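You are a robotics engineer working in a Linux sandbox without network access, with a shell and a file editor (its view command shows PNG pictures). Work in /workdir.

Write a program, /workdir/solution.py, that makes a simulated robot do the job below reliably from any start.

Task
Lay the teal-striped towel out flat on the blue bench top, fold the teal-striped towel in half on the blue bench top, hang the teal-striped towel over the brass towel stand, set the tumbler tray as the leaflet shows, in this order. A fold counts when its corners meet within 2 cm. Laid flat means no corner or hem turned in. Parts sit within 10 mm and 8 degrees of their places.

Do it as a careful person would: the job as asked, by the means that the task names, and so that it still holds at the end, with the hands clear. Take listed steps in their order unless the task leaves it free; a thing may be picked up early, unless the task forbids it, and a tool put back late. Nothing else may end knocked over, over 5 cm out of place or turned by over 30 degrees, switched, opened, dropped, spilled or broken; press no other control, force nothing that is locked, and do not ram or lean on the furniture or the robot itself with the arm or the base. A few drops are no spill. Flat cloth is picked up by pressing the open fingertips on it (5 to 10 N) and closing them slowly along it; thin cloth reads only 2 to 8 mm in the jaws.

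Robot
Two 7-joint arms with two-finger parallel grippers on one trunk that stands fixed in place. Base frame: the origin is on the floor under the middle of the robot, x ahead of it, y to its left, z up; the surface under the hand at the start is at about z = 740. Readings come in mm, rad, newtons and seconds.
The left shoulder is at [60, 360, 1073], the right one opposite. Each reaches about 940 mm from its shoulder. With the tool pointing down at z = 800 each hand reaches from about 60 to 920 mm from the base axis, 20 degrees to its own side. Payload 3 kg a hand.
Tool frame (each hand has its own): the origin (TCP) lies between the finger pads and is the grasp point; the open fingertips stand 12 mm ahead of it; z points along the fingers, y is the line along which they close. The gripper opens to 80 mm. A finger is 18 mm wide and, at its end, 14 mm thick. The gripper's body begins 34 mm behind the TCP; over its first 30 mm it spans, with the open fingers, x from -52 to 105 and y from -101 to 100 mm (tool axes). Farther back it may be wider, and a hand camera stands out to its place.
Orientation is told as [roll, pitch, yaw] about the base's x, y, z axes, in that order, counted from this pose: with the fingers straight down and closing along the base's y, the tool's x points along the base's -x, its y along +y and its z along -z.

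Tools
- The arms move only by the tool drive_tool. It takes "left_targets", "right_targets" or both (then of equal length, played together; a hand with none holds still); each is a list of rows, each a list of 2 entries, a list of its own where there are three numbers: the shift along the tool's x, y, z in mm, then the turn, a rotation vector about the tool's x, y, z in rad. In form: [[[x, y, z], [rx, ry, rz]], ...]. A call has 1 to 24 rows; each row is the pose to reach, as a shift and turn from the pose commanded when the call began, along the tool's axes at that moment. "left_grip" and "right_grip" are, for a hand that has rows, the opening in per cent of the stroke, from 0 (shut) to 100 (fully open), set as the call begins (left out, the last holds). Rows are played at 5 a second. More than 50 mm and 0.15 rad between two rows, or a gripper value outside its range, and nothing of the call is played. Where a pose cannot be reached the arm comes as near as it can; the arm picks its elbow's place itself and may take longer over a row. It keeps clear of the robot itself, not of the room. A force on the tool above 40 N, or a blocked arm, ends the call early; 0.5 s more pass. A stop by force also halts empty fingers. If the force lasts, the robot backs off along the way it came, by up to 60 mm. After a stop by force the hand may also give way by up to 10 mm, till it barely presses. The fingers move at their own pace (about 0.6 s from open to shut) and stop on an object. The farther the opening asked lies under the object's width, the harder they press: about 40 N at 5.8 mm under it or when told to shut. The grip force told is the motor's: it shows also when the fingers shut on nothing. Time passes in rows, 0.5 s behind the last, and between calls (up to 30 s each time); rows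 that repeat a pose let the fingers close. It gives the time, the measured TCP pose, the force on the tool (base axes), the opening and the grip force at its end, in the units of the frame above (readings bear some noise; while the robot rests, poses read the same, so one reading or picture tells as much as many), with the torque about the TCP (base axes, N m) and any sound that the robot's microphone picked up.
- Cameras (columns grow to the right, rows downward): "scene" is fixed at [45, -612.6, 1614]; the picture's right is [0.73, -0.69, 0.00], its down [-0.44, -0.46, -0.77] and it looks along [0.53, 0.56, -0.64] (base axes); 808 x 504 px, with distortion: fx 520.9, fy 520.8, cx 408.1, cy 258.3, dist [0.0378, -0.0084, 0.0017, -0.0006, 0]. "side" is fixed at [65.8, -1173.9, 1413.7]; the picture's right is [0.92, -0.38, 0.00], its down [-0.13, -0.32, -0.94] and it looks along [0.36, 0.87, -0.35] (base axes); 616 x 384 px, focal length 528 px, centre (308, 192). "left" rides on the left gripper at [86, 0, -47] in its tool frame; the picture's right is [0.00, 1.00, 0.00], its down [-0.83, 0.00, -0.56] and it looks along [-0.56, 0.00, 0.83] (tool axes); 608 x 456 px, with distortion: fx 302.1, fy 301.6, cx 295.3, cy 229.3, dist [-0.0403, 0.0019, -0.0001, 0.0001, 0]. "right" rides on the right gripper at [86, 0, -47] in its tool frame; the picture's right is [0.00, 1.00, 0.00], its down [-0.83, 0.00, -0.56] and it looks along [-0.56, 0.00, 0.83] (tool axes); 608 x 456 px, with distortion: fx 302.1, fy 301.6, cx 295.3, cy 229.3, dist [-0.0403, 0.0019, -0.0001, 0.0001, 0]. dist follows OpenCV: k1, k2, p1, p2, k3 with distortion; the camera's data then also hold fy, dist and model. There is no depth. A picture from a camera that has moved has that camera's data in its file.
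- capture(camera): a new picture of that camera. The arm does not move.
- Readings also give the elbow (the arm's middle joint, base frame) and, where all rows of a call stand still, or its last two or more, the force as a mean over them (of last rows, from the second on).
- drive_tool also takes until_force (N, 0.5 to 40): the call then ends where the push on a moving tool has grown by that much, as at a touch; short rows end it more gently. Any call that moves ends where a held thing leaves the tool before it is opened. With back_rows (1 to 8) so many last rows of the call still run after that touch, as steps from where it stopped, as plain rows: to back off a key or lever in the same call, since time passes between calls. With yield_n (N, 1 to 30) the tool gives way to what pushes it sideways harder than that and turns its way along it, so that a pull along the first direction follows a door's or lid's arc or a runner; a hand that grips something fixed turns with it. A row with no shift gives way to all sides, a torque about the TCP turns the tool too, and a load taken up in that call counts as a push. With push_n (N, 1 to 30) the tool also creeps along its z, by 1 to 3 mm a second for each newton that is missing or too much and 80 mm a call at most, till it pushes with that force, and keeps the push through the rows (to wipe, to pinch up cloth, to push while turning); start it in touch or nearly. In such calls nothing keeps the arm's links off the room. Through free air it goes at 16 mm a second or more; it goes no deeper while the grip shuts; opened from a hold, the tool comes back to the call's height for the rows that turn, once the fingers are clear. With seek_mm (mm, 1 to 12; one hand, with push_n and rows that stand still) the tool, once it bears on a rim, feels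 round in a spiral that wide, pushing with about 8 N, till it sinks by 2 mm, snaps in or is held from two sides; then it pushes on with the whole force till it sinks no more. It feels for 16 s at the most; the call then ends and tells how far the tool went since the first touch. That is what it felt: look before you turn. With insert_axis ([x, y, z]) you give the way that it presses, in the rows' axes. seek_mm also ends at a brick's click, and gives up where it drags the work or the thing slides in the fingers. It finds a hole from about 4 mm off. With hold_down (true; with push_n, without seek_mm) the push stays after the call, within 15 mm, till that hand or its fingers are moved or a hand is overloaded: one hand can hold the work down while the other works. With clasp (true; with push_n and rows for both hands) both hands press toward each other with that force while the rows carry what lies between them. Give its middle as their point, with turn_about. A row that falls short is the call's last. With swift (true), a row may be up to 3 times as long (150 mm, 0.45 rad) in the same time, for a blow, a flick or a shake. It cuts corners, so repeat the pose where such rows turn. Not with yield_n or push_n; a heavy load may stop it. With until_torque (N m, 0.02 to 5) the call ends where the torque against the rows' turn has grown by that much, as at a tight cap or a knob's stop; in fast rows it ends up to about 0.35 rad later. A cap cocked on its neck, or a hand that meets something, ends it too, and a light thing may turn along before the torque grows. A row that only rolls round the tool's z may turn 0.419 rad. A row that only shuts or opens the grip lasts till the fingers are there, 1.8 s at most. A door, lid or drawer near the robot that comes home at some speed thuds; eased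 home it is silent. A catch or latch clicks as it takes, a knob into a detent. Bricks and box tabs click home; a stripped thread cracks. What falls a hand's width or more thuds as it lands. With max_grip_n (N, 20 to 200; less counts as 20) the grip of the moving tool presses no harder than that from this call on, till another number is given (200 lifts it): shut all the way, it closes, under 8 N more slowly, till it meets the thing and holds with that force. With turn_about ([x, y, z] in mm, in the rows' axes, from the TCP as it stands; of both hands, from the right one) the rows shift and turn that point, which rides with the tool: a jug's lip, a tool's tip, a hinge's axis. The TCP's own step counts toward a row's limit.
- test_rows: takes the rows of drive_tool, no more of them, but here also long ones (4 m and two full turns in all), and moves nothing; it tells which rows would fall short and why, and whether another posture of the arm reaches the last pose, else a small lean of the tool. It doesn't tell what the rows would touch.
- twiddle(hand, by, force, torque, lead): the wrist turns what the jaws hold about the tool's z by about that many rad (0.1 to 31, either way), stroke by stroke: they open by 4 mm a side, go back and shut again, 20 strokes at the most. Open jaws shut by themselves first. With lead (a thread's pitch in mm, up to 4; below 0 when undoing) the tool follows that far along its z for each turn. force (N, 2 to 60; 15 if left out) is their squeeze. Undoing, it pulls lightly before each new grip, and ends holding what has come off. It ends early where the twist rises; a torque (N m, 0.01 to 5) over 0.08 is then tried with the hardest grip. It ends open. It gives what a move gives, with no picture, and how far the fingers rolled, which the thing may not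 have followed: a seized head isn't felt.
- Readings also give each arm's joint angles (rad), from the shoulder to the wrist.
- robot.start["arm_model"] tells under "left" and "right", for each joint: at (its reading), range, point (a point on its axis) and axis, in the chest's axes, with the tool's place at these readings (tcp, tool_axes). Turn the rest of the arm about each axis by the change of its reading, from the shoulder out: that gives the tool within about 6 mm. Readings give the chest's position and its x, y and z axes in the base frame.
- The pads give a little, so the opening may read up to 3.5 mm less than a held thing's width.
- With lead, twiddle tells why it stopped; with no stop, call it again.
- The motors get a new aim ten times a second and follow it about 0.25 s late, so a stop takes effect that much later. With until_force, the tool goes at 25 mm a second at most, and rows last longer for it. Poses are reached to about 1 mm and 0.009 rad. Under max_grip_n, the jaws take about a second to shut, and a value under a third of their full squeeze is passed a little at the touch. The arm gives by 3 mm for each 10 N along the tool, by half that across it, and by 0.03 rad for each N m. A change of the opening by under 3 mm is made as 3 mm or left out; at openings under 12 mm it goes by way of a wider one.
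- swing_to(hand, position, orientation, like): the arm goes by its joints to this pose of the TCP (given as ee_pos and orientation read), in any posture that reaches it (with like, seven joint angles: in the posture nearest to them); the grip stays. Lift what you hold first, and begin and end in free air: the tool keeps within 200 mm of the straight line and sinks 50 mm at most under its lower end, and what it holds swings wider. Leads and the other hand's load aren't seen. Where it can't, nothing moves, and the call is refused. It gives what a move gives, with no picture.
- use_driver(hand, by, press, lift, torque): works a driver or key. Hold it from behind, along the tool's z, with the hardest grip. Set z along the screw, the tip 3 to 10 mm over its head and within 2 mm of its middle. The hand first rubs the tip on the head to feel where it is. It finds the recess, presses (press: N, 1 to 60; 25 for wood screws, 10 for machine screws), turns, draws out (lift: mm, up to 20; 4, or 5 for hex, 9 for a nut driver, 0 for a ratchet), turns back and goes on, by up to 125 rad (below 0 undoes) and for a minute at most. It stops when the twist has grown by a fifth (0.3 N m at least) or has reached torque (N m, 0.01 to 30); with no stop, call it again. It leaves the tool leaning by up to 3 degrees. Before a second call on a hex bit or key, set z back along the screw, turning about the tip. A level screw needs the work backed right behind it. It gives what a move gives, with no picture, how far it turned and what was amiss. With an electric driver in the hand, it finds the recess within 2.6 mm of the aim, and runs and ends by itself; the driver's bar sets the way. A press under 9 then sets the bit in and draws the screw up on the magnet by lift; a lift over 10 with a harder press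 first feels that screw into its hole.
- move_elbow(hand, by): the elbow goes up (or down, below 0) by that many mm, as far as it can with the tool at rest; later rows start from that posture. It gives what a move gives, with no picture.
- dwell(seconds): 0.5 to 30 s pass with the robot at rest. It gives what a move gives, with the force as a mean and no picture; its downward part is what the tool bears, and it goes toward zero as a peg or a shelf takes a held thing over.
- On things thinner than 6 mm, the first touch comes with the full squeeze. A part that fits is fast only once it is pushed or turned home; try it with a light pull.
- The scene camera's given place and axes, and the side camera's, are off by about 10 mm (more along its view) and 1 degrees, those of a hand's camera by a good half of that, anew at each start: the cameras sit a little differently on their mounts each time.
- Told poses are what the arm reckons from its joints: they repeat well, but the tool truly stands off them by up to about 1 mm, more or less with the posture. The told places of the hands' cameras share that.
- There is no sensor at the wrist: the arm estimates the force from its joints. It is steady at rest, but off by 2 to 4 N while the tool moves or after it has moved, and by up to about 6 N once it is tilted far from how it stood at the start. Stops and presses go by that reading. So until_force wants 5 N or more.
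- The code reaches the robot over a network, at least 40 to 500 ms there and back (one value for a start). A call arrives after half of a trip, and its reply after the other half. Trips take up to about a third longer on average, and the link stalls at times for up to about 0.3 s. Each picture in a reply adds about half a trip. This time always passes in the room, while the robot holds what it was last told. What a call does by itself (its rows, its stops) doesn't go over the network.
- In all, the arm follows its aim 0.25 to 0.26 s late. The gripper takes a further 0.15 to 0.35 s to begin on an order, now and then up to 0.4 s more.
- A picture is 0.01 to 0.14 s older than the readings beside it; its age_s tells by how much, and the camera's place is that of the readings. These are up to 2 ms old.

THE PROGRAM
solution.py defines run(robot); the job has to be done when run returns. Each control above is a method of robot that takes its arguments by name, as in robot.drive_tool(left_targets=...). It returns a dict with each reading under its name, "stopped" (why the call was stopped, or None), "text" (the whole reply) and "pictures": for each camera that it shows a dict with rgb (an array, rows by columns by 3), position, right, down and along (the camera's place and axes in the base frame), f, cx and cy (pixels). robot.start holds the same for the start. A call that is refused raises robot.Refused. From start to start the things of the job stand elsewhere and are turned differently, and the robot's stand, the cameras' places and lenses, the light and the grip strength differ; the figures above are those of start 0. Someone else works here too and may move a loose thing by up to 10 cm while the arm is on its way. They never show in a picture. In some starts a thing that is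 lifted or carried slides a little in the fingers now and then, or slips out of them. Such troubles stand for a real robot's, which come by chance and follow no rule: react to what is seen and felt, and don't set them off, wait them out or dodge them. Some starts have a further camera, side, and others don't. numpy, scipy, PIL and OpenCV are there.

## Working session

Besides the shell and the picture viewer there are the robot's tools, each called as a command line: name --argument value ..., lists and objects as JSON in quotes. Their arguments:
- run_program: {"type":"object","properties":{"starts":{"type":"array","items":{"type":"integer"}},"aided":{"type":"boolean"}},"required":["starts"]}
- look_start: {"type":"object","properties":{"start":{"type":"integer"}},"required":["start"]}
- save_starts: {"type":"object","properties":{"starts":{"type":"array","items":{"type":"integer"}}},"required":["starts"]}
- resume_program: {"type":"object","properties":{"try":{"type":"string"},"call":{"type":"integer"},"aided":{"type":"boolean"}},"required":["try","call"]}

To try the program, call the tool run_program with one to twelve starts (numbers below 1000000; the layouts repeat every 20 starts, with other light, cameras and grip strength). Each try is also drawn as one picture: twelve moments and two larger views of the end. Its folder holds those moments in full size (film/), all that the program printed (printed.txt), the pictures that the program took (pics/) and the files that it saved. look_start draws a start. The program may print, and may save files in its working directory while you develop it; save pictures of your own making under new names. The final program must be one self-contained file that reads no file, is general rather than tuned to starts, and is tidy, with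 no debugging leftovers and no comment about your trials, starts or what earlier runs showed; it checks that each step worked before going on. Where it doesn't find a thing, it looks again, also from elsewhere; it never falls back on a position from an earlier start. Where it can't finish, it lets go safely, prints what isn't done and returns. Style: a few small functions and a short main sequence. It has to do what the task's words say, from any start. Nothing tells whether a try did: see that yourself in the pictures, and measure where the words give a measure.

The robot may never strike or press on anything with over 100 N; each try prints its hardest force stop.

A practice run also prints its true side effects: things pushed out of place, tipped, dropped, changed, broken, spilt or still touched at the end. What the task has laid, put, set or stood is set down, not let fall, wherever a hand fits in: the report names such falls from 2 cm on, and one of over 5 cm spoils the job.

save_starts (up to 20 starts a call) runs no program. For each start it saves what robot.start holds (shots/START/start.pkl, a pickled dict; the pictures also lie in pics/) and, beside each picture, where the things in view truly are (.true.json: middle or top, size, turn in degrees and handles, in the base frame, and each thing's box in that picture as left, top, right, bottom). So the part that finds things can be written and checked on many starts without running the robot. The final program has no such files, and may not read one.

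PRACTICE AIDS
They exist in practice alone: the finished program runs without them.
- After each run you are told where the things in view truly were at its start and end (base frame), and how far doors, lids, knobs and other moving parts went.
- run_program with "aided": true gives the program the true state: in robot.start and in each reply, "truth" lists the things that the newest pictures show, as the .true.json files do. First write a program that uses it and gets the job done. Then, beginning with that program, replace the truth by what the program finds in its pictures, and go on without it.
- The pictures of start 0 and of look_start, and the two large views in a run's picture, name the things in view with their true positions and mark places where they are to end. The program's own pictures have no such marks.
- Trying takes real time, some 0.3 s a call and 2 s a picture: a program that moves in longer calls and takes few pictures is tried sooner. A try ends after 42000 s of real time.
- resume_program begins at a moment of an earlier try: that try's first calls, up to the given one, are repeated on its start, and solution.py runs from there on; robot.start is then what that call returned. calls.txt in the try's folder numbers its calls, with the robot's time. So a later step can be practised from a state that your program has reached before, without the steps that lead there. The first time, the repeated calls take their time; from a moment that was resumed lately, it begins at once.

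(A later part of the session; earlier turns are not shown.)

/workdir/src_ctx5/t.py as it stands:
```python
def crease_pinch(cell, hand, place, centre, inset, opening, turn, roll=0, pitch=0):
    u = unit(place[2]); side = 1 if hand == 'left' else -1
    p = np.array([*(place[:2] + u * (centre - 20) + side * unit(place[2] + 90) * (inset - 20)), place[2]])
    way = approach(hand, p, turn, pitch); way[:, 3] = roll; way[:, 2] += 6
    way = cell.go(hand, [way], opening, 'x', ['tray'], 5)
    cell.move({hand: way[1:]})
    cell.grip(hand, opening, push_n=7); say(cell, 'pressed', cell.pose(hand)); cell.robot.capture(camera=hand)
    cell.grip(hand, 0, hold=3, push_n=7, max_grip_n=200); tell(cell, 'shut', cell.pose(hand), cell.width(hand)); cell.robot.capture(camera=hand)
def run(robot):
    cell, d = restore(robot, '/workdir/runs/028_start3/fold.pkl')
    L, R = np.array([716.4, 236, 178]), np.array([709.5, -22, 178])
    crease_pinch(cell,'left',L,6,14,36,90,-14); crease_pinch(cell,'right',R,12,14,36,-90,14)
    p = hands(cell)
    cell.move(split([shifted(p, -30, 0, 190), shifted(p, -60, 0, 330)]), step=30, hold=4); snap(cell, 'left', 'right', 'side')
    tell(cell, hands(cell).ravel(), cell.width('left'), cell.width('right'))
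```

```bash
cd /workdir && ls && wc -l src/*.py && cat make.sh && cat src/t.py && cat src/dev.py
```

```text
base.py
lg.sh
lib0.py
make.sh
montage.py
pics
runs
sheet.py
shots
solution.py
src
src_ctx4
src_ctx5
start0
t1.py
tmp
   72 src/dev.py
   16 src/layouts.py
  408 src/p1.py
  183 src/p2.py
   88 src/p3.py
  298 src/p4.py
  187 src/p5.py
  177 src/p6.py
   77 src/p7.py
    2 src/t.py
   15 src/t0.py
   25 src/t_drop.py
 1548 total
#!/bin/bash
# make.sh [dev tail files...]
cd /workdir; cat src/p[1-9].py "$@" > solution.py; python3 -m pyflakes solution.py 2>/dev/null; python3 -c "import ast;ast.parse(open('solution.py').read())"; wc -l solution.py
for n in 'plan_flat pinch slide release hem_shift plan_fold lay_down carry untuck smooth'.split(): traced(n)
def set_tray(cell): pass


# ---- dev
import time, pickle, traceback
np.set_printoptions(precision=0, suppress=True, linewidth=200)
LOG = open('log.txt', 'w')
def say(cell, *a):
    print('[%5.1f]' % cell.state['time_s'], *a, file=LOG, flush=True)
def tell(cell, *a):
    say(cell, *a); print('[%5.1f]' % cell.state['time_s'], *a)
DEBUG = say
def truth(cell, rep):
    for t in rep.get('truth') or []:
        if 'own_corners' in t: say(cell, 'TRUTH', t['own_corners'], t['lies_open'], t['top_z'])
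def snap(cell, *cams):
    for c in cams:
        if c == 'side' and 'side' not in cell.cams: c = 'scene'
        truth(cell, cell.robot.capture(camera=c))
def traced(name, before=(), after=(), show=True):
    f = globals()[name]
    def g(cell, *a, **k):
        snap(cell, *before); t = time.process_time()
        r = f(cell, *a, **k)
        if show: say(cell, name, *[x for x in a if isinstance(x, str)], '' if r is None or isinstance(r, (View, dict)) else r, 'L', cell.pose('left'), cell.width('left'), 'R', cell.pose('right'), cell.width('right'), 'cpu %.1f' % (time.process_time() - t))
        snap(cell, *[a[0] if c == 'hand' else c for c in after])
        return r
    globals()[name] = g
_locate = locate
def locate(views, model, guess, span, turn=0):
    m = _locate(views, model, guess, span, turn); print('    locate', model.material, np.array(guess), span, '->', np.array2string(m.place, precision=1), '%.2f' % m.score, file=LOG, flush=True); return m
def dump(cell, tag, **extra):
    pickle.dump(dict(mounts=cell.mounts, tints=cell.tints, places=cell.places, bodies=cell.bodies, front=cell.front, towel=cell.towel, shapes=cell.shapes, **extra), open(tag + '.pkl', 'wb'))
    say(cell, 'CHECKPOINT', tag)
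class Spy:
    def __init__(self, robot): self._r = robot; self.start = robot.start; self.Refused = robot.Refused
    def __getattr__(self, n):
        f = getattr(self._r, n)
        def g(**k):
            r = f(**k)
            if n == 'test_rows' and 'short' in r['text']: print('    no reach:', r['text'][:260].replace('\n', ' '), file=LOG, flush=True)
            if n == 'drive_tool' and (r['stopped'] or 'sound' in r['text'].lower() or 'heard' in r['text'].lower()): print('    [%.1f] stop/sound:' % r['time_s'], r['stopped'], [l for l in r['text'].split('\n') if 'sound' in l.lower() or 'heard' in l.lower()], file=LOG, flush=True)
            return r
        return g
def make_cell(robot):
    cell = Cell(Spy(robot)); cell.cams = list(robot.start.get('pictures', {}))
    return cell
def failed(cell, e):
    tb = [f.name for f in traceback.extract_tb(e.__traceback__) if f.name != 'g']
    tell(cell, 'SETBACK', str(e)[:120], '>'.join(tb[1:])); say(cell, traceback.format_exc()); snap(cell, 'side', 'left', 'right')
_search = search
def search(views, model, spots, yaws=(0,), count=1):
    m = _search(views, model, spots, yaws, count)
    if len(yaws) == 24: print('    search', model.material, '->', np.array2string(m[0].place, precision=1), '%.2f' % m[0].score, file=LOG, flush=True)
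    return m
def restore(robot, f):
    cell = make_cell(robot); d = pickle.load(open(f, 'rb')) if isinstance(f, str) else f
    for k in 'mounts tints places bodies front shapes towel'.split():
        if k in d: setattr(cell, k, d[k])
    cell.shapes.setdefault('mat', ring(MAT_RADIUS, BENCH + 6)); cell.cams = ['side']
    return cell, d
FAILED = failed
def CHECKPOINT(cell, tag):
    dump(cell, tag); snap(cell, 'side')
_init = Cell.__init__
def _spy_init(self, robot):
    _init(self, robot if isinstance(robot, Spy) else Spy(robot)); self.cams = list(robot.start.get('pictures', {}))
Cell.__init__ = _spy_init
_run = run
def run(robot):
    try: _run(robot)
    except Exception as e:
        print(traceback.format_exc(), file=LOG, flush=True); print('CRASH', repr(e)[:150], [(f.name, f.lineno) for f in traceback.extract_tb(e.__traceback__)][-4:])
```

```bash
cd /workdir && cat src/p1.py
```

```text
"""Lay a towel flat, fold it, hang it over its stand, then set the tumbler tray.

Lengths are in mm and angles in degrees, in the base frame. A hand's pose is
[x, y, z, roll, pitch, yaw]; the place of a thing on the bench is [x, y, yaw].
"""
import itertools
from collections import namedtuple
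from contextlib import suppress

import cv2
import numpy as np
from scipy.optimize import least_squares
from scipy.spatial.transform import Rotation

HANDS = ("left", "right")
SHOULDER = {"left": np.array([60, 360, 1073]), "right": np.array([60, -360, 1073])}
MID_YAW = {"left": -65, "right": 65}       # middle of each wrist's travel
CAMERA = np.array([86, 0, -47])            # hand camera in the tool frame
CAMERA_TILT = 34                           # between its view and the fingers

BENCH = 740
CLOTH = BENCH + 4
TOWEL_LENGTH, TOWEL_WIDTH = 480, 298
INSET = 20                                 # a corner is pinched this far inside both edges
CREASE_INSET = 42                          # the folded towel is pinched this far from its crease
RAIL, RAIL_LENGTH = BENCH + 213, 360
LEAFLET_SLOPE, LEAFLET_HEIGHT = np.tan(np.radians(30)), 262
TRAY_FLOOR, RING_OFFSET = BENCH + 6, 47    # the rings lie this far from the tray's middle
MAT_RADIUS, MAT_TOP = 38, TRAY_FLOOR + 6
MAT_CENTRE, SLOTS = BENCH + 44, (22, -22)  # where the mats stand in their rack
GLASS_HEIGHT = 85


class Setback(Exception):
    """A step did not come out as it should."""


class OutOfReach(Setback):
    """An arm cannot get where it is needed."""


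# ------------------------------------------------------------------ geometry

def unit(yaw):
    return np.array([np.cos(np.radians(yaw)), np.sin(np.radians(yaw))])


def bearing(vector):
    return np.degrees(np.arctan2(vector[1], vector[0]))


def wrap(angle, middle=0, period=360):
    return (angle - middle + period / 2) % period - period / 2 + middle


def ramp(value, low, high):
    return np.clip((value - low) / (high - low), 0, 1)


def lattice(*ticks):
    return np.array(list(itertools.product(*ticks)), float)


def rod(start, end, count):
    return np.linspace(start, end, count)


def ring(radius, z, angles=range(0, 360, 20)):
    return np.array([[*(radius * unit(angle)), z] for angle in angles])


def put(points, places):
    """Points of a thing's own frame in the base frame, for one place or many."""
    x, y, yaw = np.moveaxis(np.asarray(places, float)[..., None], -2, 0)
    u, v, z = np.asarray(points, float).T
    cos, sin = np.cos(np.radians(yaw)), np.sin(np.radians(yaw))
    return np.stack(np.broadcast_arrays(x + u * cos - v * sin, y + u * sin + v * cos, z), -1)


def axes_of(pose):
    turn = Rotation.from_euler("xyz", np.asarray(pose)[..., 3:], degrees=True)
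    return turn.as_matrix() @ np.diag([-1, 1, -1])


def hand_pose(xy, z, yaw, pitch=0, roll=0):
    return np.array([xy[0], xy[1], z, roll, pitch, yaw], float)


def shifted(pose, dx=0, dy=0, dz=0):
    return np.add(pose, [dx, dy, dz, 0, 0, 0])


def backed_off(pose, distance):
    return shifted(pose, *(-distance * axes_of(pose)[:, 2]))


def viewpoint(xy, distance, yaw=0, tilt=5, aside=0):
    """The hand's pose from which its camera sees a spot of the bench, `tilt` off the vertical
    and `aside` off the picture's middle, away from the fingers."""
    pose = hand_pose(xy, BENCH, yaw, CAMERA_TILT - aside - tilt)
    ahead, across = unit(CAMERA_TILT - aside)
    return shifted(pose, *(-axes_of(pose) @ (CAMERA + distance * np.array([-across, 0, ahead]))))


# ------------------------------------------------------------------ pictures

class View:
    """A hand camera's picture, with the correction of that camera's mount."""

    def __init__(self, picture, mount=np.zeros(6)):
        told = np.column_stack([picture[key] for key in ("right", "down", "along")])
        self.origin = picture["position"] + told @ mount[3:]
        self.axes = told @ Rotation.from_rotvec(mount[:3]).as_matrix()
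        self.lens = np.array([[picture["f"], 0, picture["cx"]],
                              [0, picture.get("fy", picture["f"]), picture["cy"]], [0, 0, 1]])
        self.dist = np.array(picture.get("dist", np.zeros(5)), float)
        self.rgb = np.asarray(picture["rgb"])
        self.maps = {}

    def pixels(self, points):
        x, y, z = np.moveaxis((points - self.origin) @ self.axes, -1, 0)
        x, y = x / np.maximum(z, 1), y / np.maximum(z, 1)
        r2 = np.minimum(x * x + y * y, 3)
        gain = 1 + self.dist[0] * r2 + self.dist[1] * r2 * r2
        return np.stack([x * gain, y * gain], -1) * np.diag(self.lens)[:2] + self.lens[:2, 2]

    def rays(self, pixels):
        """Unit directions in the camera's own axes."""
        flat = cv2.undistortPoints(pixels.reshape(-1, 1, 2), self.lens, self.dist)[:, 0]
        rays = np.column_stack([flat, np.ones(len(flat))])
        return rays / np.linalg.norm(rays, axis=1, keepdims=True)

    def read(self, image, points):
        """The image's values where the points appear; NaN outside the picture."""
        pixels = self.pixels(points).astype(np.float32).reshape(-1, 2)
        rows = np.resize(pixels, (len(pixels) // 1000 + 1, 1000, 2))
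        values = cv2.remap(image, rows, None, cv2.INTER_LINEAR, borderValue=(np.nan,) * 3)
        return values.reshape(-1, *image.shape[2:])[:len(pixels)].reshape(
            points.shape[:-1] + image.shape[2:])

    def logs(self):
        return np.log(cv2.GaussianBlur(self.rgb.astype(np.float32), (0, 0), 0.7) + 2)

    def classify(self, tint, pose, opening):
        """Rate each pixel from 0 to 1 for each material, by its colour against the bench's."""
        logs = self.logs()
        red, blue = (logs[..., c] - logs[..., 1] - tint[c] for c in (0, 2))
        bench = ramp(np.hypot(red, blue), 0.09, 0.04)
        light = logs[..., 1] - np.median(logs[..., 1][bench >= min(1, bench.max())])
        white = ramp(light + 1.5 * np.clip(red - blue, 0, 0.2), 0.35, 0.55) * ramp(blue, -0.35, -0.25)
        teal = ramp(red - 0.8 * blue, -0.05, -0.25)
        warm = ramp(red, 0.12, 0.22) * ramp(blue, -0.25, -0.4)
        maps = {"bench": bench * ramp(light, 0.5, 0.35), "teal": teal, "warm": warm,
                "stripe": ramp(red - 0.8 * blue, 0.12, -0.05),
                "striped": cv2.dilate(teal, np.ones((21, 21))),
                "cloth": np.minimum(white + teal, 1),
                "mat": warm * ramp(blue, -0.65, -0.95),
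                "brass": warm * ramp(red, 0.45, 0.35),
                "green": ramp(blue, -0.08, -0.2) * ramp(red, 0.04, -0.04) * (1 - teal),
                "brown": ramp(red, 0.15, 0.35) * ramp(red + blue, -0.12, 0.02),
                "tray": ramp(red, 0.03, 0.07) * ramp(red - blue, 0.45, 0.35) * ramp(light, 0.3, 0.1)}
        hidden = np.zeros(light.shape, np.float32)
        for side in (1, -1):
            finger = [[x, side * (opening / 2 + y), z] for x in (-12, 12)
                      for y, z in ((-4, 14), (17, 14), (-4, -12), (17, -4), (8, -34), (46, -34))]
            outline = self.pixels(pose[:3] + finger @ axes_of(pose).T).astype(np.int32)
            cv2.fillConvexPoly(hidden, cv2.convexHull(outline), np.nan)
        self.maps = {name: (cv2.GaussianBlur(image, (0, 0), 0.7) + hidden).astype(np.float32)
                     for name, image in maps.items()}
        return self


def bench_tint(views):
    """Log colour of the bench against its green: the bluest wide area in one camera's pictures."""
    spots = lattice(range(250, 900, 10), range(-600, 500, 10), [BENCH])
    colours = np.concatenate([view.read(view.logs(), spots) for view in views])
    colours = (colours - colours[:, 1:2])[~np.isnan(colours[:, 0])]
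    blueness = colours[:, 2] - colours[:, 0]
    return np.median(colours[abs(blueness - np.percentile(blueness, 85)) < 0.06], axis=0)


def match_features(views):
    """Features seen in two views: the two views' numbers and the ray in each."""
    found = []
    for view in views:
        grey = cv2.cvtColor(view.rgb, cv2.COLOR_RGB2GRAY)
        keys, looks = cv2.SIFT_create(1200, contrastThreshold=0.015).detectAndCompute(grey, None)
        found.append((view.rays(cv2.KeyPoint_convert(keys) - 0.25), looks))
    pairs = [(i, j, found[i][0][best.queryIdx], found[j][0][best.trainIdx])
             for i, j in itertools.combinations(range(len(views)), 2)
             for best, second in cv2.BFMatcher().knnMatch(found[i][1], found[j][1], k=2)
             if best.distance < 0.8 * second.distance]
    return [np.array(column) for column in zip(*pairs)]


def calibrate(shots):
    """The mounts that make the matched rays of (hand, picture) shots meet, and where they meet."""
    first, second, ray_a, ray_b = match_features([View(picture) for _, picture in shots])
    spread = np.tile(np.repeat([0.01, 7], 3), 2)

    def meet(guess):
        mounts = dict(zip(HANDS, (guess * spread).reshape(2, 6)))
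        views = [View(picture, mounts[hand]) for hand, picture in shots]
        axes, origins = np.array([v.axes for v in views]), np.array([v.origin for v in views])
        a, b = np.einsum("nij,nj->ni", axes[first], ray_a), np.einsum("nij,nj->ni", axes[second], ray_b)
        base, normal = origins[second] - origins[first], np.cross(a, b)
        size = np.linalg.norm(normal, axis=1)
        s, t = ((np.cross(base, ray) * normal).sum(1) / size ** 2 for ray in (b, a))
        miss = views[0].lens[0, 0] * (base * normal).sum(1) / size / np.hypot(s, t)
        sound = (size > 0.1) & (np.minimum(s, t) > 200) & (np.minimum(s, t) < 1600)
        return miss, sound, origins[first] + a * s[:, None], mounts

    guess = np.zeros(12)
    for gate, scale in ((15, 3), (4, 0.5), (1.5, 0.5)):
        miss, sound = meet(guess)[:2]
        keep = sound & (abs(miss) < gate)
        guess = least_squares(lambda g: np.r_[meet(g)[0][keep] / scale, g], guess, loss="soft_l1").x
    points, mounts = meet(guess)[2:]
    return mounts, points[keep]


# ------------------------------------------------------------ finding things

# A model has a landmark, which must show its material, and cues: each is a material,
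# points of the thing that show it and points beside the thing that do not.
Model = namedtuple("Model", "material landmark cues")
Match = namedtuple("Match", "place score")


def glass_radius(from_mouth):
    return np.interp(from_mouth, [0, GLASS_HEIGHT], [29.5, 23.7])


def glass_points(margin=0):
    return np.concatenate([ring(glass_radius(z) + margin, BENCH + z) for z in (2, 42, 84)])


def glass_model(colour):
    return Model(colour, [0, 0, BENCH + 42], [(colour, glass_points(-3), None)])


def standing_model(colour, z):
    """The outline of a glass that stands mouth down at a height, seen along its x."""
    def silhouette(margin):
        sides = [ring(glass_radius(up) + margin, z + up, (-90, 90)) for up in range(25, 80, 10)]
        return np.concatenate([ring(glass_radius(85) + margin, z + 85, range(-90, 91, 10)), *sides])
    return Model(colour, [0, 0, z + 85], [(colour, np.r_[silhouette(-2), silhouette(-6)], np.r_[silhouette(2), silhouette(6)])])


def lying_model(colour):
    """The outline of a glass that lies with its mouth toward its x, seen from above."""
    def silhouette(margin):
        sides = [[GLASS_HEIGHT / 2 - up, side * (glass_radius(up) + margin), BENCH + glass_radius(up)]
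                 for up in range(5, 85, 5) for side in (1, -1)]
        ends = lattice(np.array([1, -1]) * (GLASS_HEIGHT / 2 + 2 * margin), range(-18, 19, 6), [BENCH + 27])
        return np.r_[sides, ends]
    return Model(colour, [0, 0, BENCH + 27], [(colour, np.r_[silhouette(-2), silhouette(-6)], np.r_[silhouette(2), silhouette(6)])])


def mat_arcs(slots, *radii):
    return np.array([[r * c, slot, MAT_CENTRE + r * s] for slot in slots for r in radii
                     for c, s in map(unit, range(0, 181, 18))]).reshape(-1, 3)


def rack_model(slots):
    return Model("warm", [0, 0, BENCH + 20], [("mat", mat_arcs(slots, 27, 31, 35), mat_arcs(slots, 39, 43))])


def rim_model():
    """A standing mat, seen edge on."""
    return Model("mat", [0, 0, MAT_CENTRE + 36], [("mat", mat_arcs((-2, 0, 2), 36), mat_arcs((-7, -5, 5, 7), 36))])


def mat_model(z):
    return Model("mat", [0, 0, z], [("mat", np.r_[ring(31, z), ring(35, z)], np.r_[ring(39, z), ring(43, z)])])


def outline(half_x, half_y, z, count=10):
    corners = [[half_x * i, half_y * j, z] for i, j in ((1, 1), (-1, 1), (-1, -1), (1, -1), (1, 1))]
    return np.concatenate([rod(a, b, count) for a, b in zip(corners, corners[1:])])


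def tray_model():
    def rims(z, *margins):
        return np.concatenate([outline(100 + m, 53 + m, z) for m in margins])
    return Model("tray", [0, 0, TRAY_FLOOR], [("tray", rims(BENCH + 7, -2, -8), rims(BENCH + 4, 3, 9))])


def stand_points(count):
    ends = [[-RAIL_LENGTH / 2, 0, RAIL], [RAIL_LENGTH / 2, 0, RAIL]]
    return np.concatenate([rod(*ends, count)] + [rod(end, [*end[:2], BENCH + 5], count) for end in ends])


def stand_model():
    skin = np.concatenate([stand_points(10) + offset for offset in 4 * np.r_[np.eye(3), -np.eye(3)]])
    return Model("brass", [0, 0, RAIL], [("brass", skin, None)])


def patch(side, along, across=(3, 9, 16), z=CLOTH):
    """Points of the towel, given from a corner along its long edge and across, in the frame
    of that corner's pinch point: x runs in along the long edge, the hem toward y * side."""
    return (lattice(along, across, [z]) - [INSET, INSET, 0]) * [1, side, 1]


def stripe_cue(side, across):
    return "stripe", patch(side, (19, 22, 42, 63, 73), across), patch(side, (5, 11, 29, 35, 51), across)


def edge_cues(side, size=1, z=CLOTH):
    along, across = size * np.array([6, 14, 24, 34, 46]), size * np.array([4, 9, 14])
    return [("cloth", patch(side, (4, 9), across, z), patch(side, (-4, -9), across, z)),
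            ("cloth", patch(side, along, (3, 7), z), patch(side, along, (-3, -7), z))]


def corner_model(side):
    """A corner that lies flat."""
    return Model("teal", patch(side, [68], [10])[0], edge_cues(side) + [stripe_cue(side, (3, 9, 16))])


def tip_model(side):
    """A corner that sticks out of a heap, however bent; a pleat has more cloth beside it."""
    free = "cloth", patch(side, (6, 20, 34), (3, 7)), patch(side, (-8, 6, 20, 34), (-14, -22, -32))
    striped = "striped", patch(side, (22, 42, 60), [6]), None
    return Model("striped", patch(side, [55], [8])[0], edge_cues(side) + [free, striped])


def crease_model(side):
    """An end of the fold's crease; it is pinched farther in than a corner, to catch both layers."""
    deeper = np.array([CREASE_INSET - INSET, -4 * side, 0])
    cues = [(material, on - deeper, off - deeper) for material, on, off in edge_cues(side, 2.2, CLOTH + 6)]
    return Model("cloth", [0, 0, CLOTH + 8], cues)


def shown(views, material, points):
    """How much each point looks like a material, as a mean over the views that see it."""
    values = np.array([view.read(view.maps[material], points) for view in views])
    seen = ~np.isnan(values)
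    return np.where(seen, values, 0).sum(0) / np.maximum(seen.sum(0), min(len(views), 2))


def score(views, cues, places):
    """From 0 to 1; every cue has to fit for a high score."""
    def level(material, points):
        return 0 if points is None else shown(views, material, put(points, places)).mean(-1)
    contrasts = [level(material, on) - level(material, off) for material, on, off in cues]
    return (np.mean(contrasts, axis=0) + np.min(contrasts, axis=0)) / 2


def refine(views, cues, place, turn):
    steps = lattice((0, -1, 1), (0, -1, 1), (0, -1, 1)) * [3, 3, turn]
    for shrink in 0.85 ** np.arange(16):
        trials = place + steps * shrink
        scores = score(views, cues, trials)
        place = trials[scores.argmax()]
    return Match(place, scores.max())


def search(views, model, spots, yaws=(0,), count=1):
    """The best matches of a model whose landmark is at one of the spots, best first."""
    there = shown(views, model.material, np.column_stack([spots, np.full(len(spots), model.landmark[2])]))
    spots = spots[np.argsort(-there)[:min((there > 0.4).sum(), 2500)]]
    if not len(spots):
        return [Match(np.zeros(3), 0)]
    places = [np.column_stack([spots - put([model.landmark], [0, 0, yaw])[0, :2], np.full(len(spots), yaw)])
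              for yaw in yaws]
    scores = np.concatenate([score(views, model.cues, part) for part in places])
    places, matches = np.concatenate(places), []
    for _ in range(count):
        place = places[scores.argmax()]
        matches.append(refine(views, model.cues, place, np.ptp(yaws) / len(yaws) / 2))
        scores[np.linalg.norm(places[:, :2] - place[:2], axis=1) < 50] = -1
    return sorted(matches, key=lambda match: -match.score)


def around(xy, span, step=3):
    ticks = np.arange(-span, span + 1, step)
    return lattice(ticks, ticks) + xy[:2]


def locate(views, model, guess, span, turn=0):
    """The best match within `span` and `turn` of a guessed place."""
    landmark = put([model.landmark], guess)[0]
    return search(views, model, around(landmark, span), guess[2] + np.linspace(-turn, turn, turn // 4 + 1))[0]


def find_front(views):
    """x of the bench's front edge."""
    xs = np.arange(120, 620, 2)
    spots = lattice(xs, range(-550, 400, 10), [BENCH]).reshape(len(xs), -1, 3)
    blue = np.median(shown(views, "bench", spots), axis=1)
    return xs[np.argmax(blue > 0.3)]


def find_leaflet(points, front):
    """The middle of the leaflet's lower edge with the way it faces, and its half width."""
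    points = points[(points[:, 0] > front + 280) & (abs(points[:, 2] - BENCH - 140) < 125)]
    best = np.zeros(len(points), bool)
    for yaw in np.arange(-40, 40, 0.5):
        depth = points[:, :2] @ unit(yaw) - (points[:, 2] - BENCH) * LEAFLET_SLOPE
        near = abs(depth[:, None] - depth[::5]) < 4
        on = near[:, near.sum(0).argmax()]
        if on.sum() > best.sum():
            best, facing, distance = on, yaw, np.median(depth[on])
    if best.sum() < 30:
        raise Setback("the leaflet was not found")
    low, high = np.percentile(points[best, :2] @ unit(facing + 90), [1, 99])
    middle = distance * unit(facing) + (low + high) / 2 * unit(facing + 90)
    return np.array([*middle, facing]), (high - low) / 2 + 30
```

```bash
cd /workdir && cat src/p2.py src/p3.py
```

```text
# ------------------------------------------------------------------ the robot

def hand_boxes(opening):
    """Boxes in the tool frame round the fingers, their links, body, camera, handle and wrist."""
    half = opening / 2
    return np.array([[[-10, -half - 15, -10], [10, half + 15, 12]],
                     [[-12, -half - 35, -34], [12, half + 35, -10]],
                     [[-52, -101, -110], [35, 101, -34]],
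                     [[35, -22, -72], [108, 22, -30]],
                     [[-92, -25, -150], [0, 25, -100]],
                     [[-60, -60, -270], [60, 60, -110]]])


LOAD = np.array([[-34, -34, -72], [34, 34, 22]])      # round a mat or glass in the fingers


def box_distance(points, low, high):
    """From each point to a box; below zero inside it."""
    beyond = np.maximum(low - points, points - high)
    return np.linalg.norm(np.maximum(beyond, 0), axis=-1) + np.minimum(beyond.max(-1), 0)


def between(waypoints, step=45, turn=7.5):
    """Poses that lead through the waypoints, for one hand or for both, in small enough steps."""
    poses = []
    for start, end in zip(waypoints, waypoints[1:]):
        change = (end - start).reshape(-1, 6)
        count = max(np.linalg.norm(change[:, :3], axis=1).max() / step, abs(change[:, 3:]).sum(1).max() / turn)
        poses.extend(np.linspace(start, end, int(np.ceil(count)) + 1)[1:])
    return np.array(poses or waypoints[-1:])


def rows_from(start, poses):
    axes = axes_of(start)
    turns = Rotation.from_matrix(axes.T @ axes_of(poses)).as_rotvec()
    return np.stack([(poses[:, :3] - start[:3]) @ axes, turns], 1).tolist()


class Cell:
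    """The robot, with what it has found out about its cameras and the bench."""

    def __init__(self, robot):
        self.robot, self.state = robot, dict(robot.start)
        self.mounts, self.tints = {}, {}
        self.shapes = {name: thing.shape for name, thing in THINGS.items()}
        self.shapes["mat"] = ring(MAT_RADIUS, BENCH + 6)
        self.places, self.bodies = {}, {}
        self.front, self.towel = None, None
        self.load, self.pinching, self.setbacks = None, set(), 0

    def pose(self, hand):
        roll, pitch, yaw = np.degrees(self.state[hand + "_orientation"])
        return np.array([*self.state[hand + "_ee_pos"], roll, pitch, wrap(yaw, MID_YAW[hand])])

    def width(self, hand):
        return self.state[hand + "_width"]

    def picture(self, hand):
        return self.robot.capture(camera=hand)["pictures"][hand]

    def look(self, hand):
        view = View(self.picture(hand), self.mounts[hand])
        return view.classify(self.tints[hand], self.pose(hand), self.width(hand))

    def note(self, name, place):
        self.places[name], self.bodies[name] = place, put(self.shapes[name], place)

    def obstacles(self, without=()):
        return np.concatenate([body for name, body in self.bodies.items() if name not in without])

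    def clearance(self, hand, poses, opening, without=()):
        """The least room that the hand and its load have at any of these poses, both from the
        things on the bench and from the pose where the elbow is fully bent."""
        points, boxes, least = self.obstacles(without), hand_boxes(opening), 60
        for pose in np.reshape(poses, (-1, 6)):
            axes = axes_of(pose)
            flange = pose[:3] - 207 * axes[:, 2]
            inward = np.cross(axes[:, 2], np.cross(SHOULDER[hand] - flange, axes[:, 2]))
            wrist = flange + 88 * inward / np.linalg.norm(inward)
            near = points[np.linalg.norm(points - pose[:3], axis=1) < 340] - pose[:3]
            least = min(least, np.linalg.norm(points - wrist, axis=1).min() - 85,
                        (np.linalg.norm(SHOULDER[hand] - wrist) - 195) / 2,
                        box_distance((near @ axes)[:, None], boxes[:, 0], boxes[:, 1]).min(initial=least))
            if self.load and hand == "right":
                least = box_distance(near, *LOAD).min(initial=least)
        return least

    def reaches(self, paths):
        """Whether the hands can follow these waypoints from where they are."""
        waypoints = [np.array([self.pose(hand) for hand in paths]), *np.stack(list(paths.values()), 1)]
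        poses = between(waypoints, step=1000, turn=100)
        rows = {hand + "_targets": rows_from(self.pose(hand), poses[:, i]) for i, hand in enumerate(paths)}
        return "short" not in self.robot.test_rows(**rows)["text"]

    def move(self, paths, opening=None, step=45, hold=0, **options):
        """Lead hands through their waypoints, {hand: poses}; tells whether a touch ended it."""
        starts = np.array([self.pose(hand) for hand in paths])
        poses = between([starts, *np.stack(list(paths.values()), 1)], step)
        poses = np.concatenate([poses, poses[-1:].repeat(hold, 0)])
        for part in np.array_split(poses, -(-len(poses) // 22)):
            for i, hand in enumerate(paths):
                options[hand + "_targets"] = rows_from(starts[i], part[:, i])
                if opening is not None:
                    options[hand + "_grip"] = opening / 0.8
            self.state.update(self.robot.drive_tool(**options))
            if self.state["stopped"] and "as was asked" in self.state["stopped"]:
                return True
            if self.state["stopped"]:
                raise Setback(self.state["stopped"])
            starts = part[-1]
            missed = max(np.linalg.norm(self.pose(hand)[:3] - starts[i, :3]) for i, hand in enumerate(paths))
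            if missed > 10 and "push_n" not in options:
                raise OutOfReach("an arm did not reach its pose")
        return False

    def grip(self, hand, opening, hold=2, **options):
        self.move({hand: [self.pose(hand)]}, opening, hold=hold, **options)

    def route(self, hand, poses):
        """The lowest clear way to the first of these poses from which the arm can follow the rest."""
        start, goal = self.pose(hand), poses[0]

        def via(pose, height, out=0):
            radial = pose[:2] - SHOULDER[hand][:2]
            return shifted(pose, *(max(out - np.linalg.norm(radial), 0) * unit(bearing(radial))), max(height - pose[2], 0))
        middle = (start + goal) / 2
        routes = [[via(start, height, out), via(middle, height, 1.1 * out), via(goal, height, out), goal]
                  for height in (0, BENCH + 180, BENCH + 260, BENCH + 340) for out in (0, 360)]
        opening = self.width(hand)
        ends = max(self.clearance(hand, [start, goal], opening) - 2, -5)
        rooms = np.array([self.clearance(hand, between([start, *route], 25), opening) for route in routes])
        order = np.argsort(-np.minimum(rooms, min(25, ends)), kind="stable")
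        return next((routes[i] for i in order[rooms[order] >= min(5, ends)][:3]
                     if self.reaches({hand: routes[i] + list(poses[1:])})), None)

    def unwind(self, hand):
        """Rise and swing back into the posture of the start."""
        pose, first = self.pose(hand), self.robot.start
        with suppress(Setback):
            self.move({hand: [shifted(pose, dz=max(BENCH + 340 - pose[2], 0))]})
        if self.pose(hand)[2] > BENCH + 200:
            with suppress(self.robot.Refused):
                self.state.update(self.robot.swing_to(hand=hand, position=[420, 1.05 * SHOULDER[hand][1], BENCH + 400],
                                                      orientation=[0, 0, 0], like=first[hand + "_joint angles"]))

    def go(self, hand, ways, opening, what, without=(), enough=15):
        """Of several lists of waypoints, take the first that has room and is in reach, and travel
        to its beginning. If the arm's posture is in the way, unwind it and try once more."""
        routes = {}

        def usable(way):
            routes[hand] = self.route(hand, way)
            return routes[hand]
        for last in (False, True):
            try:
                way = choose(ways, lambda way: self.clearance(hand, between(way, 25), opening, without),
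                             usable, what, enough)
                self.move({hand: routes[hand]}, None if self.load and hand == "right" else opening)
                return way
            except OutOfReach:
                if last:
                    raise
                self.unwind(hand)

    def park(self, hand):
        self.go(hand, [[hand_pose([420, 1.05 * SHOULDER[hand][1]], BENCH + 380, MID_YAW[hand] / 2)]], 80, "park")


def choose(options, room, usable, what, enough=15, least=3):
    """The first usable option with enough room; failing that, the usable one with the most."""
    tight = []
    for option in options:
        space = room(option)
        if space >= enough and usable(option):
            return option
        if least <= space < enough:
            tight.append((-space, len(tight), option))
    for _, _, option in sorted(tight):
        if usable(option):
            return option
    raise OutOfReach("there is no room to " + what)


# ------------------------------------------------------------------ the survey

def stand_shape():
    feet = [ring(26, BENCH + 5) + [x, 0, 0] for x in (-RAIL_LENGTH / 2, RAIL_LENGTH / 2)]
    return np.concatenate([stand_points(24) + offset for offset in 9 * np.r_[np.eye(3), -np.eye(3)]] + feet)


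def leaflet_shape(half_width):
    across, up = lattice(np.linspace(-half_width, half_width, 30), np.linspace(0, LEAFLET_HEIGHT, 18)).T
    return np.column_stack([up * LEAFLET_SLOPE, across, BENCH + up])


def rack_shape(slots):
    return np.concatenate([outline(40, 36, BENCH + 40), mat_arcs(slots, MAT_RADIUS)])


Thing = namedtuple("Thing", "model yaws shape")
THINGS = {"stand": Thing(stand_model(), range(-15, 16, 3), stand_shape()),
          "tray": Thing(tray_model(), range(0, 180, 10), outline(100, 53, BENCH + 9, 20)),
          "rack": Thing(rack_model(SLOTS), range(-90, 90, 10), rack_shape(SLOTS)),
          "green": Thing(glass_model("green"), (0,), glass_points()),
          "brown": Thing(glass_model("brown"), (0,), glass_points())}

SURVEY = [{"left": [viewpoint([520, 150], 560)], "right": [viewpoint([570, -300], 560)]},
          {"left": [viewpoint([600, 330], 520, 35, 25)], "right": [viewpoint([600, -380], 500, -35, 25)]},
          {"left": [viewpoint([620, 40], 480, -60, 32)], "right": [viewpoint([620, -200], 480, 60, 32)]}]


def bench_spots(cell):
    """Spots of the bench that are not behind the leaflet."""
    spots = lattice(np.arange(cell.front, cell.front + 520, 4), np.arange(-720, 620, 4))
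    leaflet = cell.places["leaflet"]
    depth, across = ((spots - leaflet[:2]) @ unit(leaflet[2] + turn) for turn in (0, 90))
    return spots[(depth < 0) | (abs(across) > 220)]


def survey(cell):
    """Look over the bench, calibrate the hand cameras on it and find every thing but the towel."""
    shots = []
    aside = 40 * min(cell.setbacks, 1) * unit(100 * cell.setbacks)
    for paths in [None] + SURVEY:
        if paths:
            cell.move({hand: shifted(paths[hand], *aside) for hand in HANDS}, 80, hold=1)
        shots += [(hand, cell.picture(hand), cell.pose(hand)) for hand in HANDS]
    cell.mounts, points = calibrate([shot[:2] for shot in shots])
    cell.tints = {hand: bench_tint([View(picture) for _, picture, _ in shots[i::2]])
                  for i, hand in enumerate(HANDS)}
    views = [View(picture, cell.mounts[hand]).classify(cell.tints[hand], pose, 80)
             for hand, picture, pose in shots]
    cell.front = find_front(views[2:4])
    leaflet, half_width = find_leaflet(points, cell.front)
    cell.shapes["leaflet"] = leaflet_shape(half_width)
    cell.note("leaflet", leaflet)
    for name, thing in THINGS.items():
        match = search(views, thing.model, bench_spots(cell), thing.yaws)[0]
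        if match.score < 0.3:
            raise Setback("the %s was not found" % name)
        cell.note(name, match.place)
    cell.towel = free_middle(cell)
    return True


def free_middle(cell):
    """The middle of the free part of the bench, beside the stand."""
    return np.array([cell.front + 180, cell.places["stand"][1] - 310, 0])


def recheck(cell, view):
    """Follow up loose things that a view shows to have been moved."""
    for name in ("tray", "rack", "green", "brown"):
        thing, place = THINGS[name], cell.places[name]
        if score([view], thing.model.cues, place) < 0.3:
            match = search([view], thing.model, around(place, 120, 4), thing.yaws)[0]
            if match.score > 0.55:
                cell.note(name, match.place)


def overview(cell, xy, distance=470):
    """The left camera's view of a spot from above, with the right arm and the fingers out of its way."""
    cell.park("right")
    ways = [[viewpoint(xy, distance - less, yaw, tilt, 10)]
            for less in (0, 60) for yaw in (0, -30) for tilt in np.roll((15, 22, 8), cell.setbacks)]
    cell.go("left", ways, 0, "look at the towel")
    view = cell.look("left")
    recheck(cell, view)
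    return view
```

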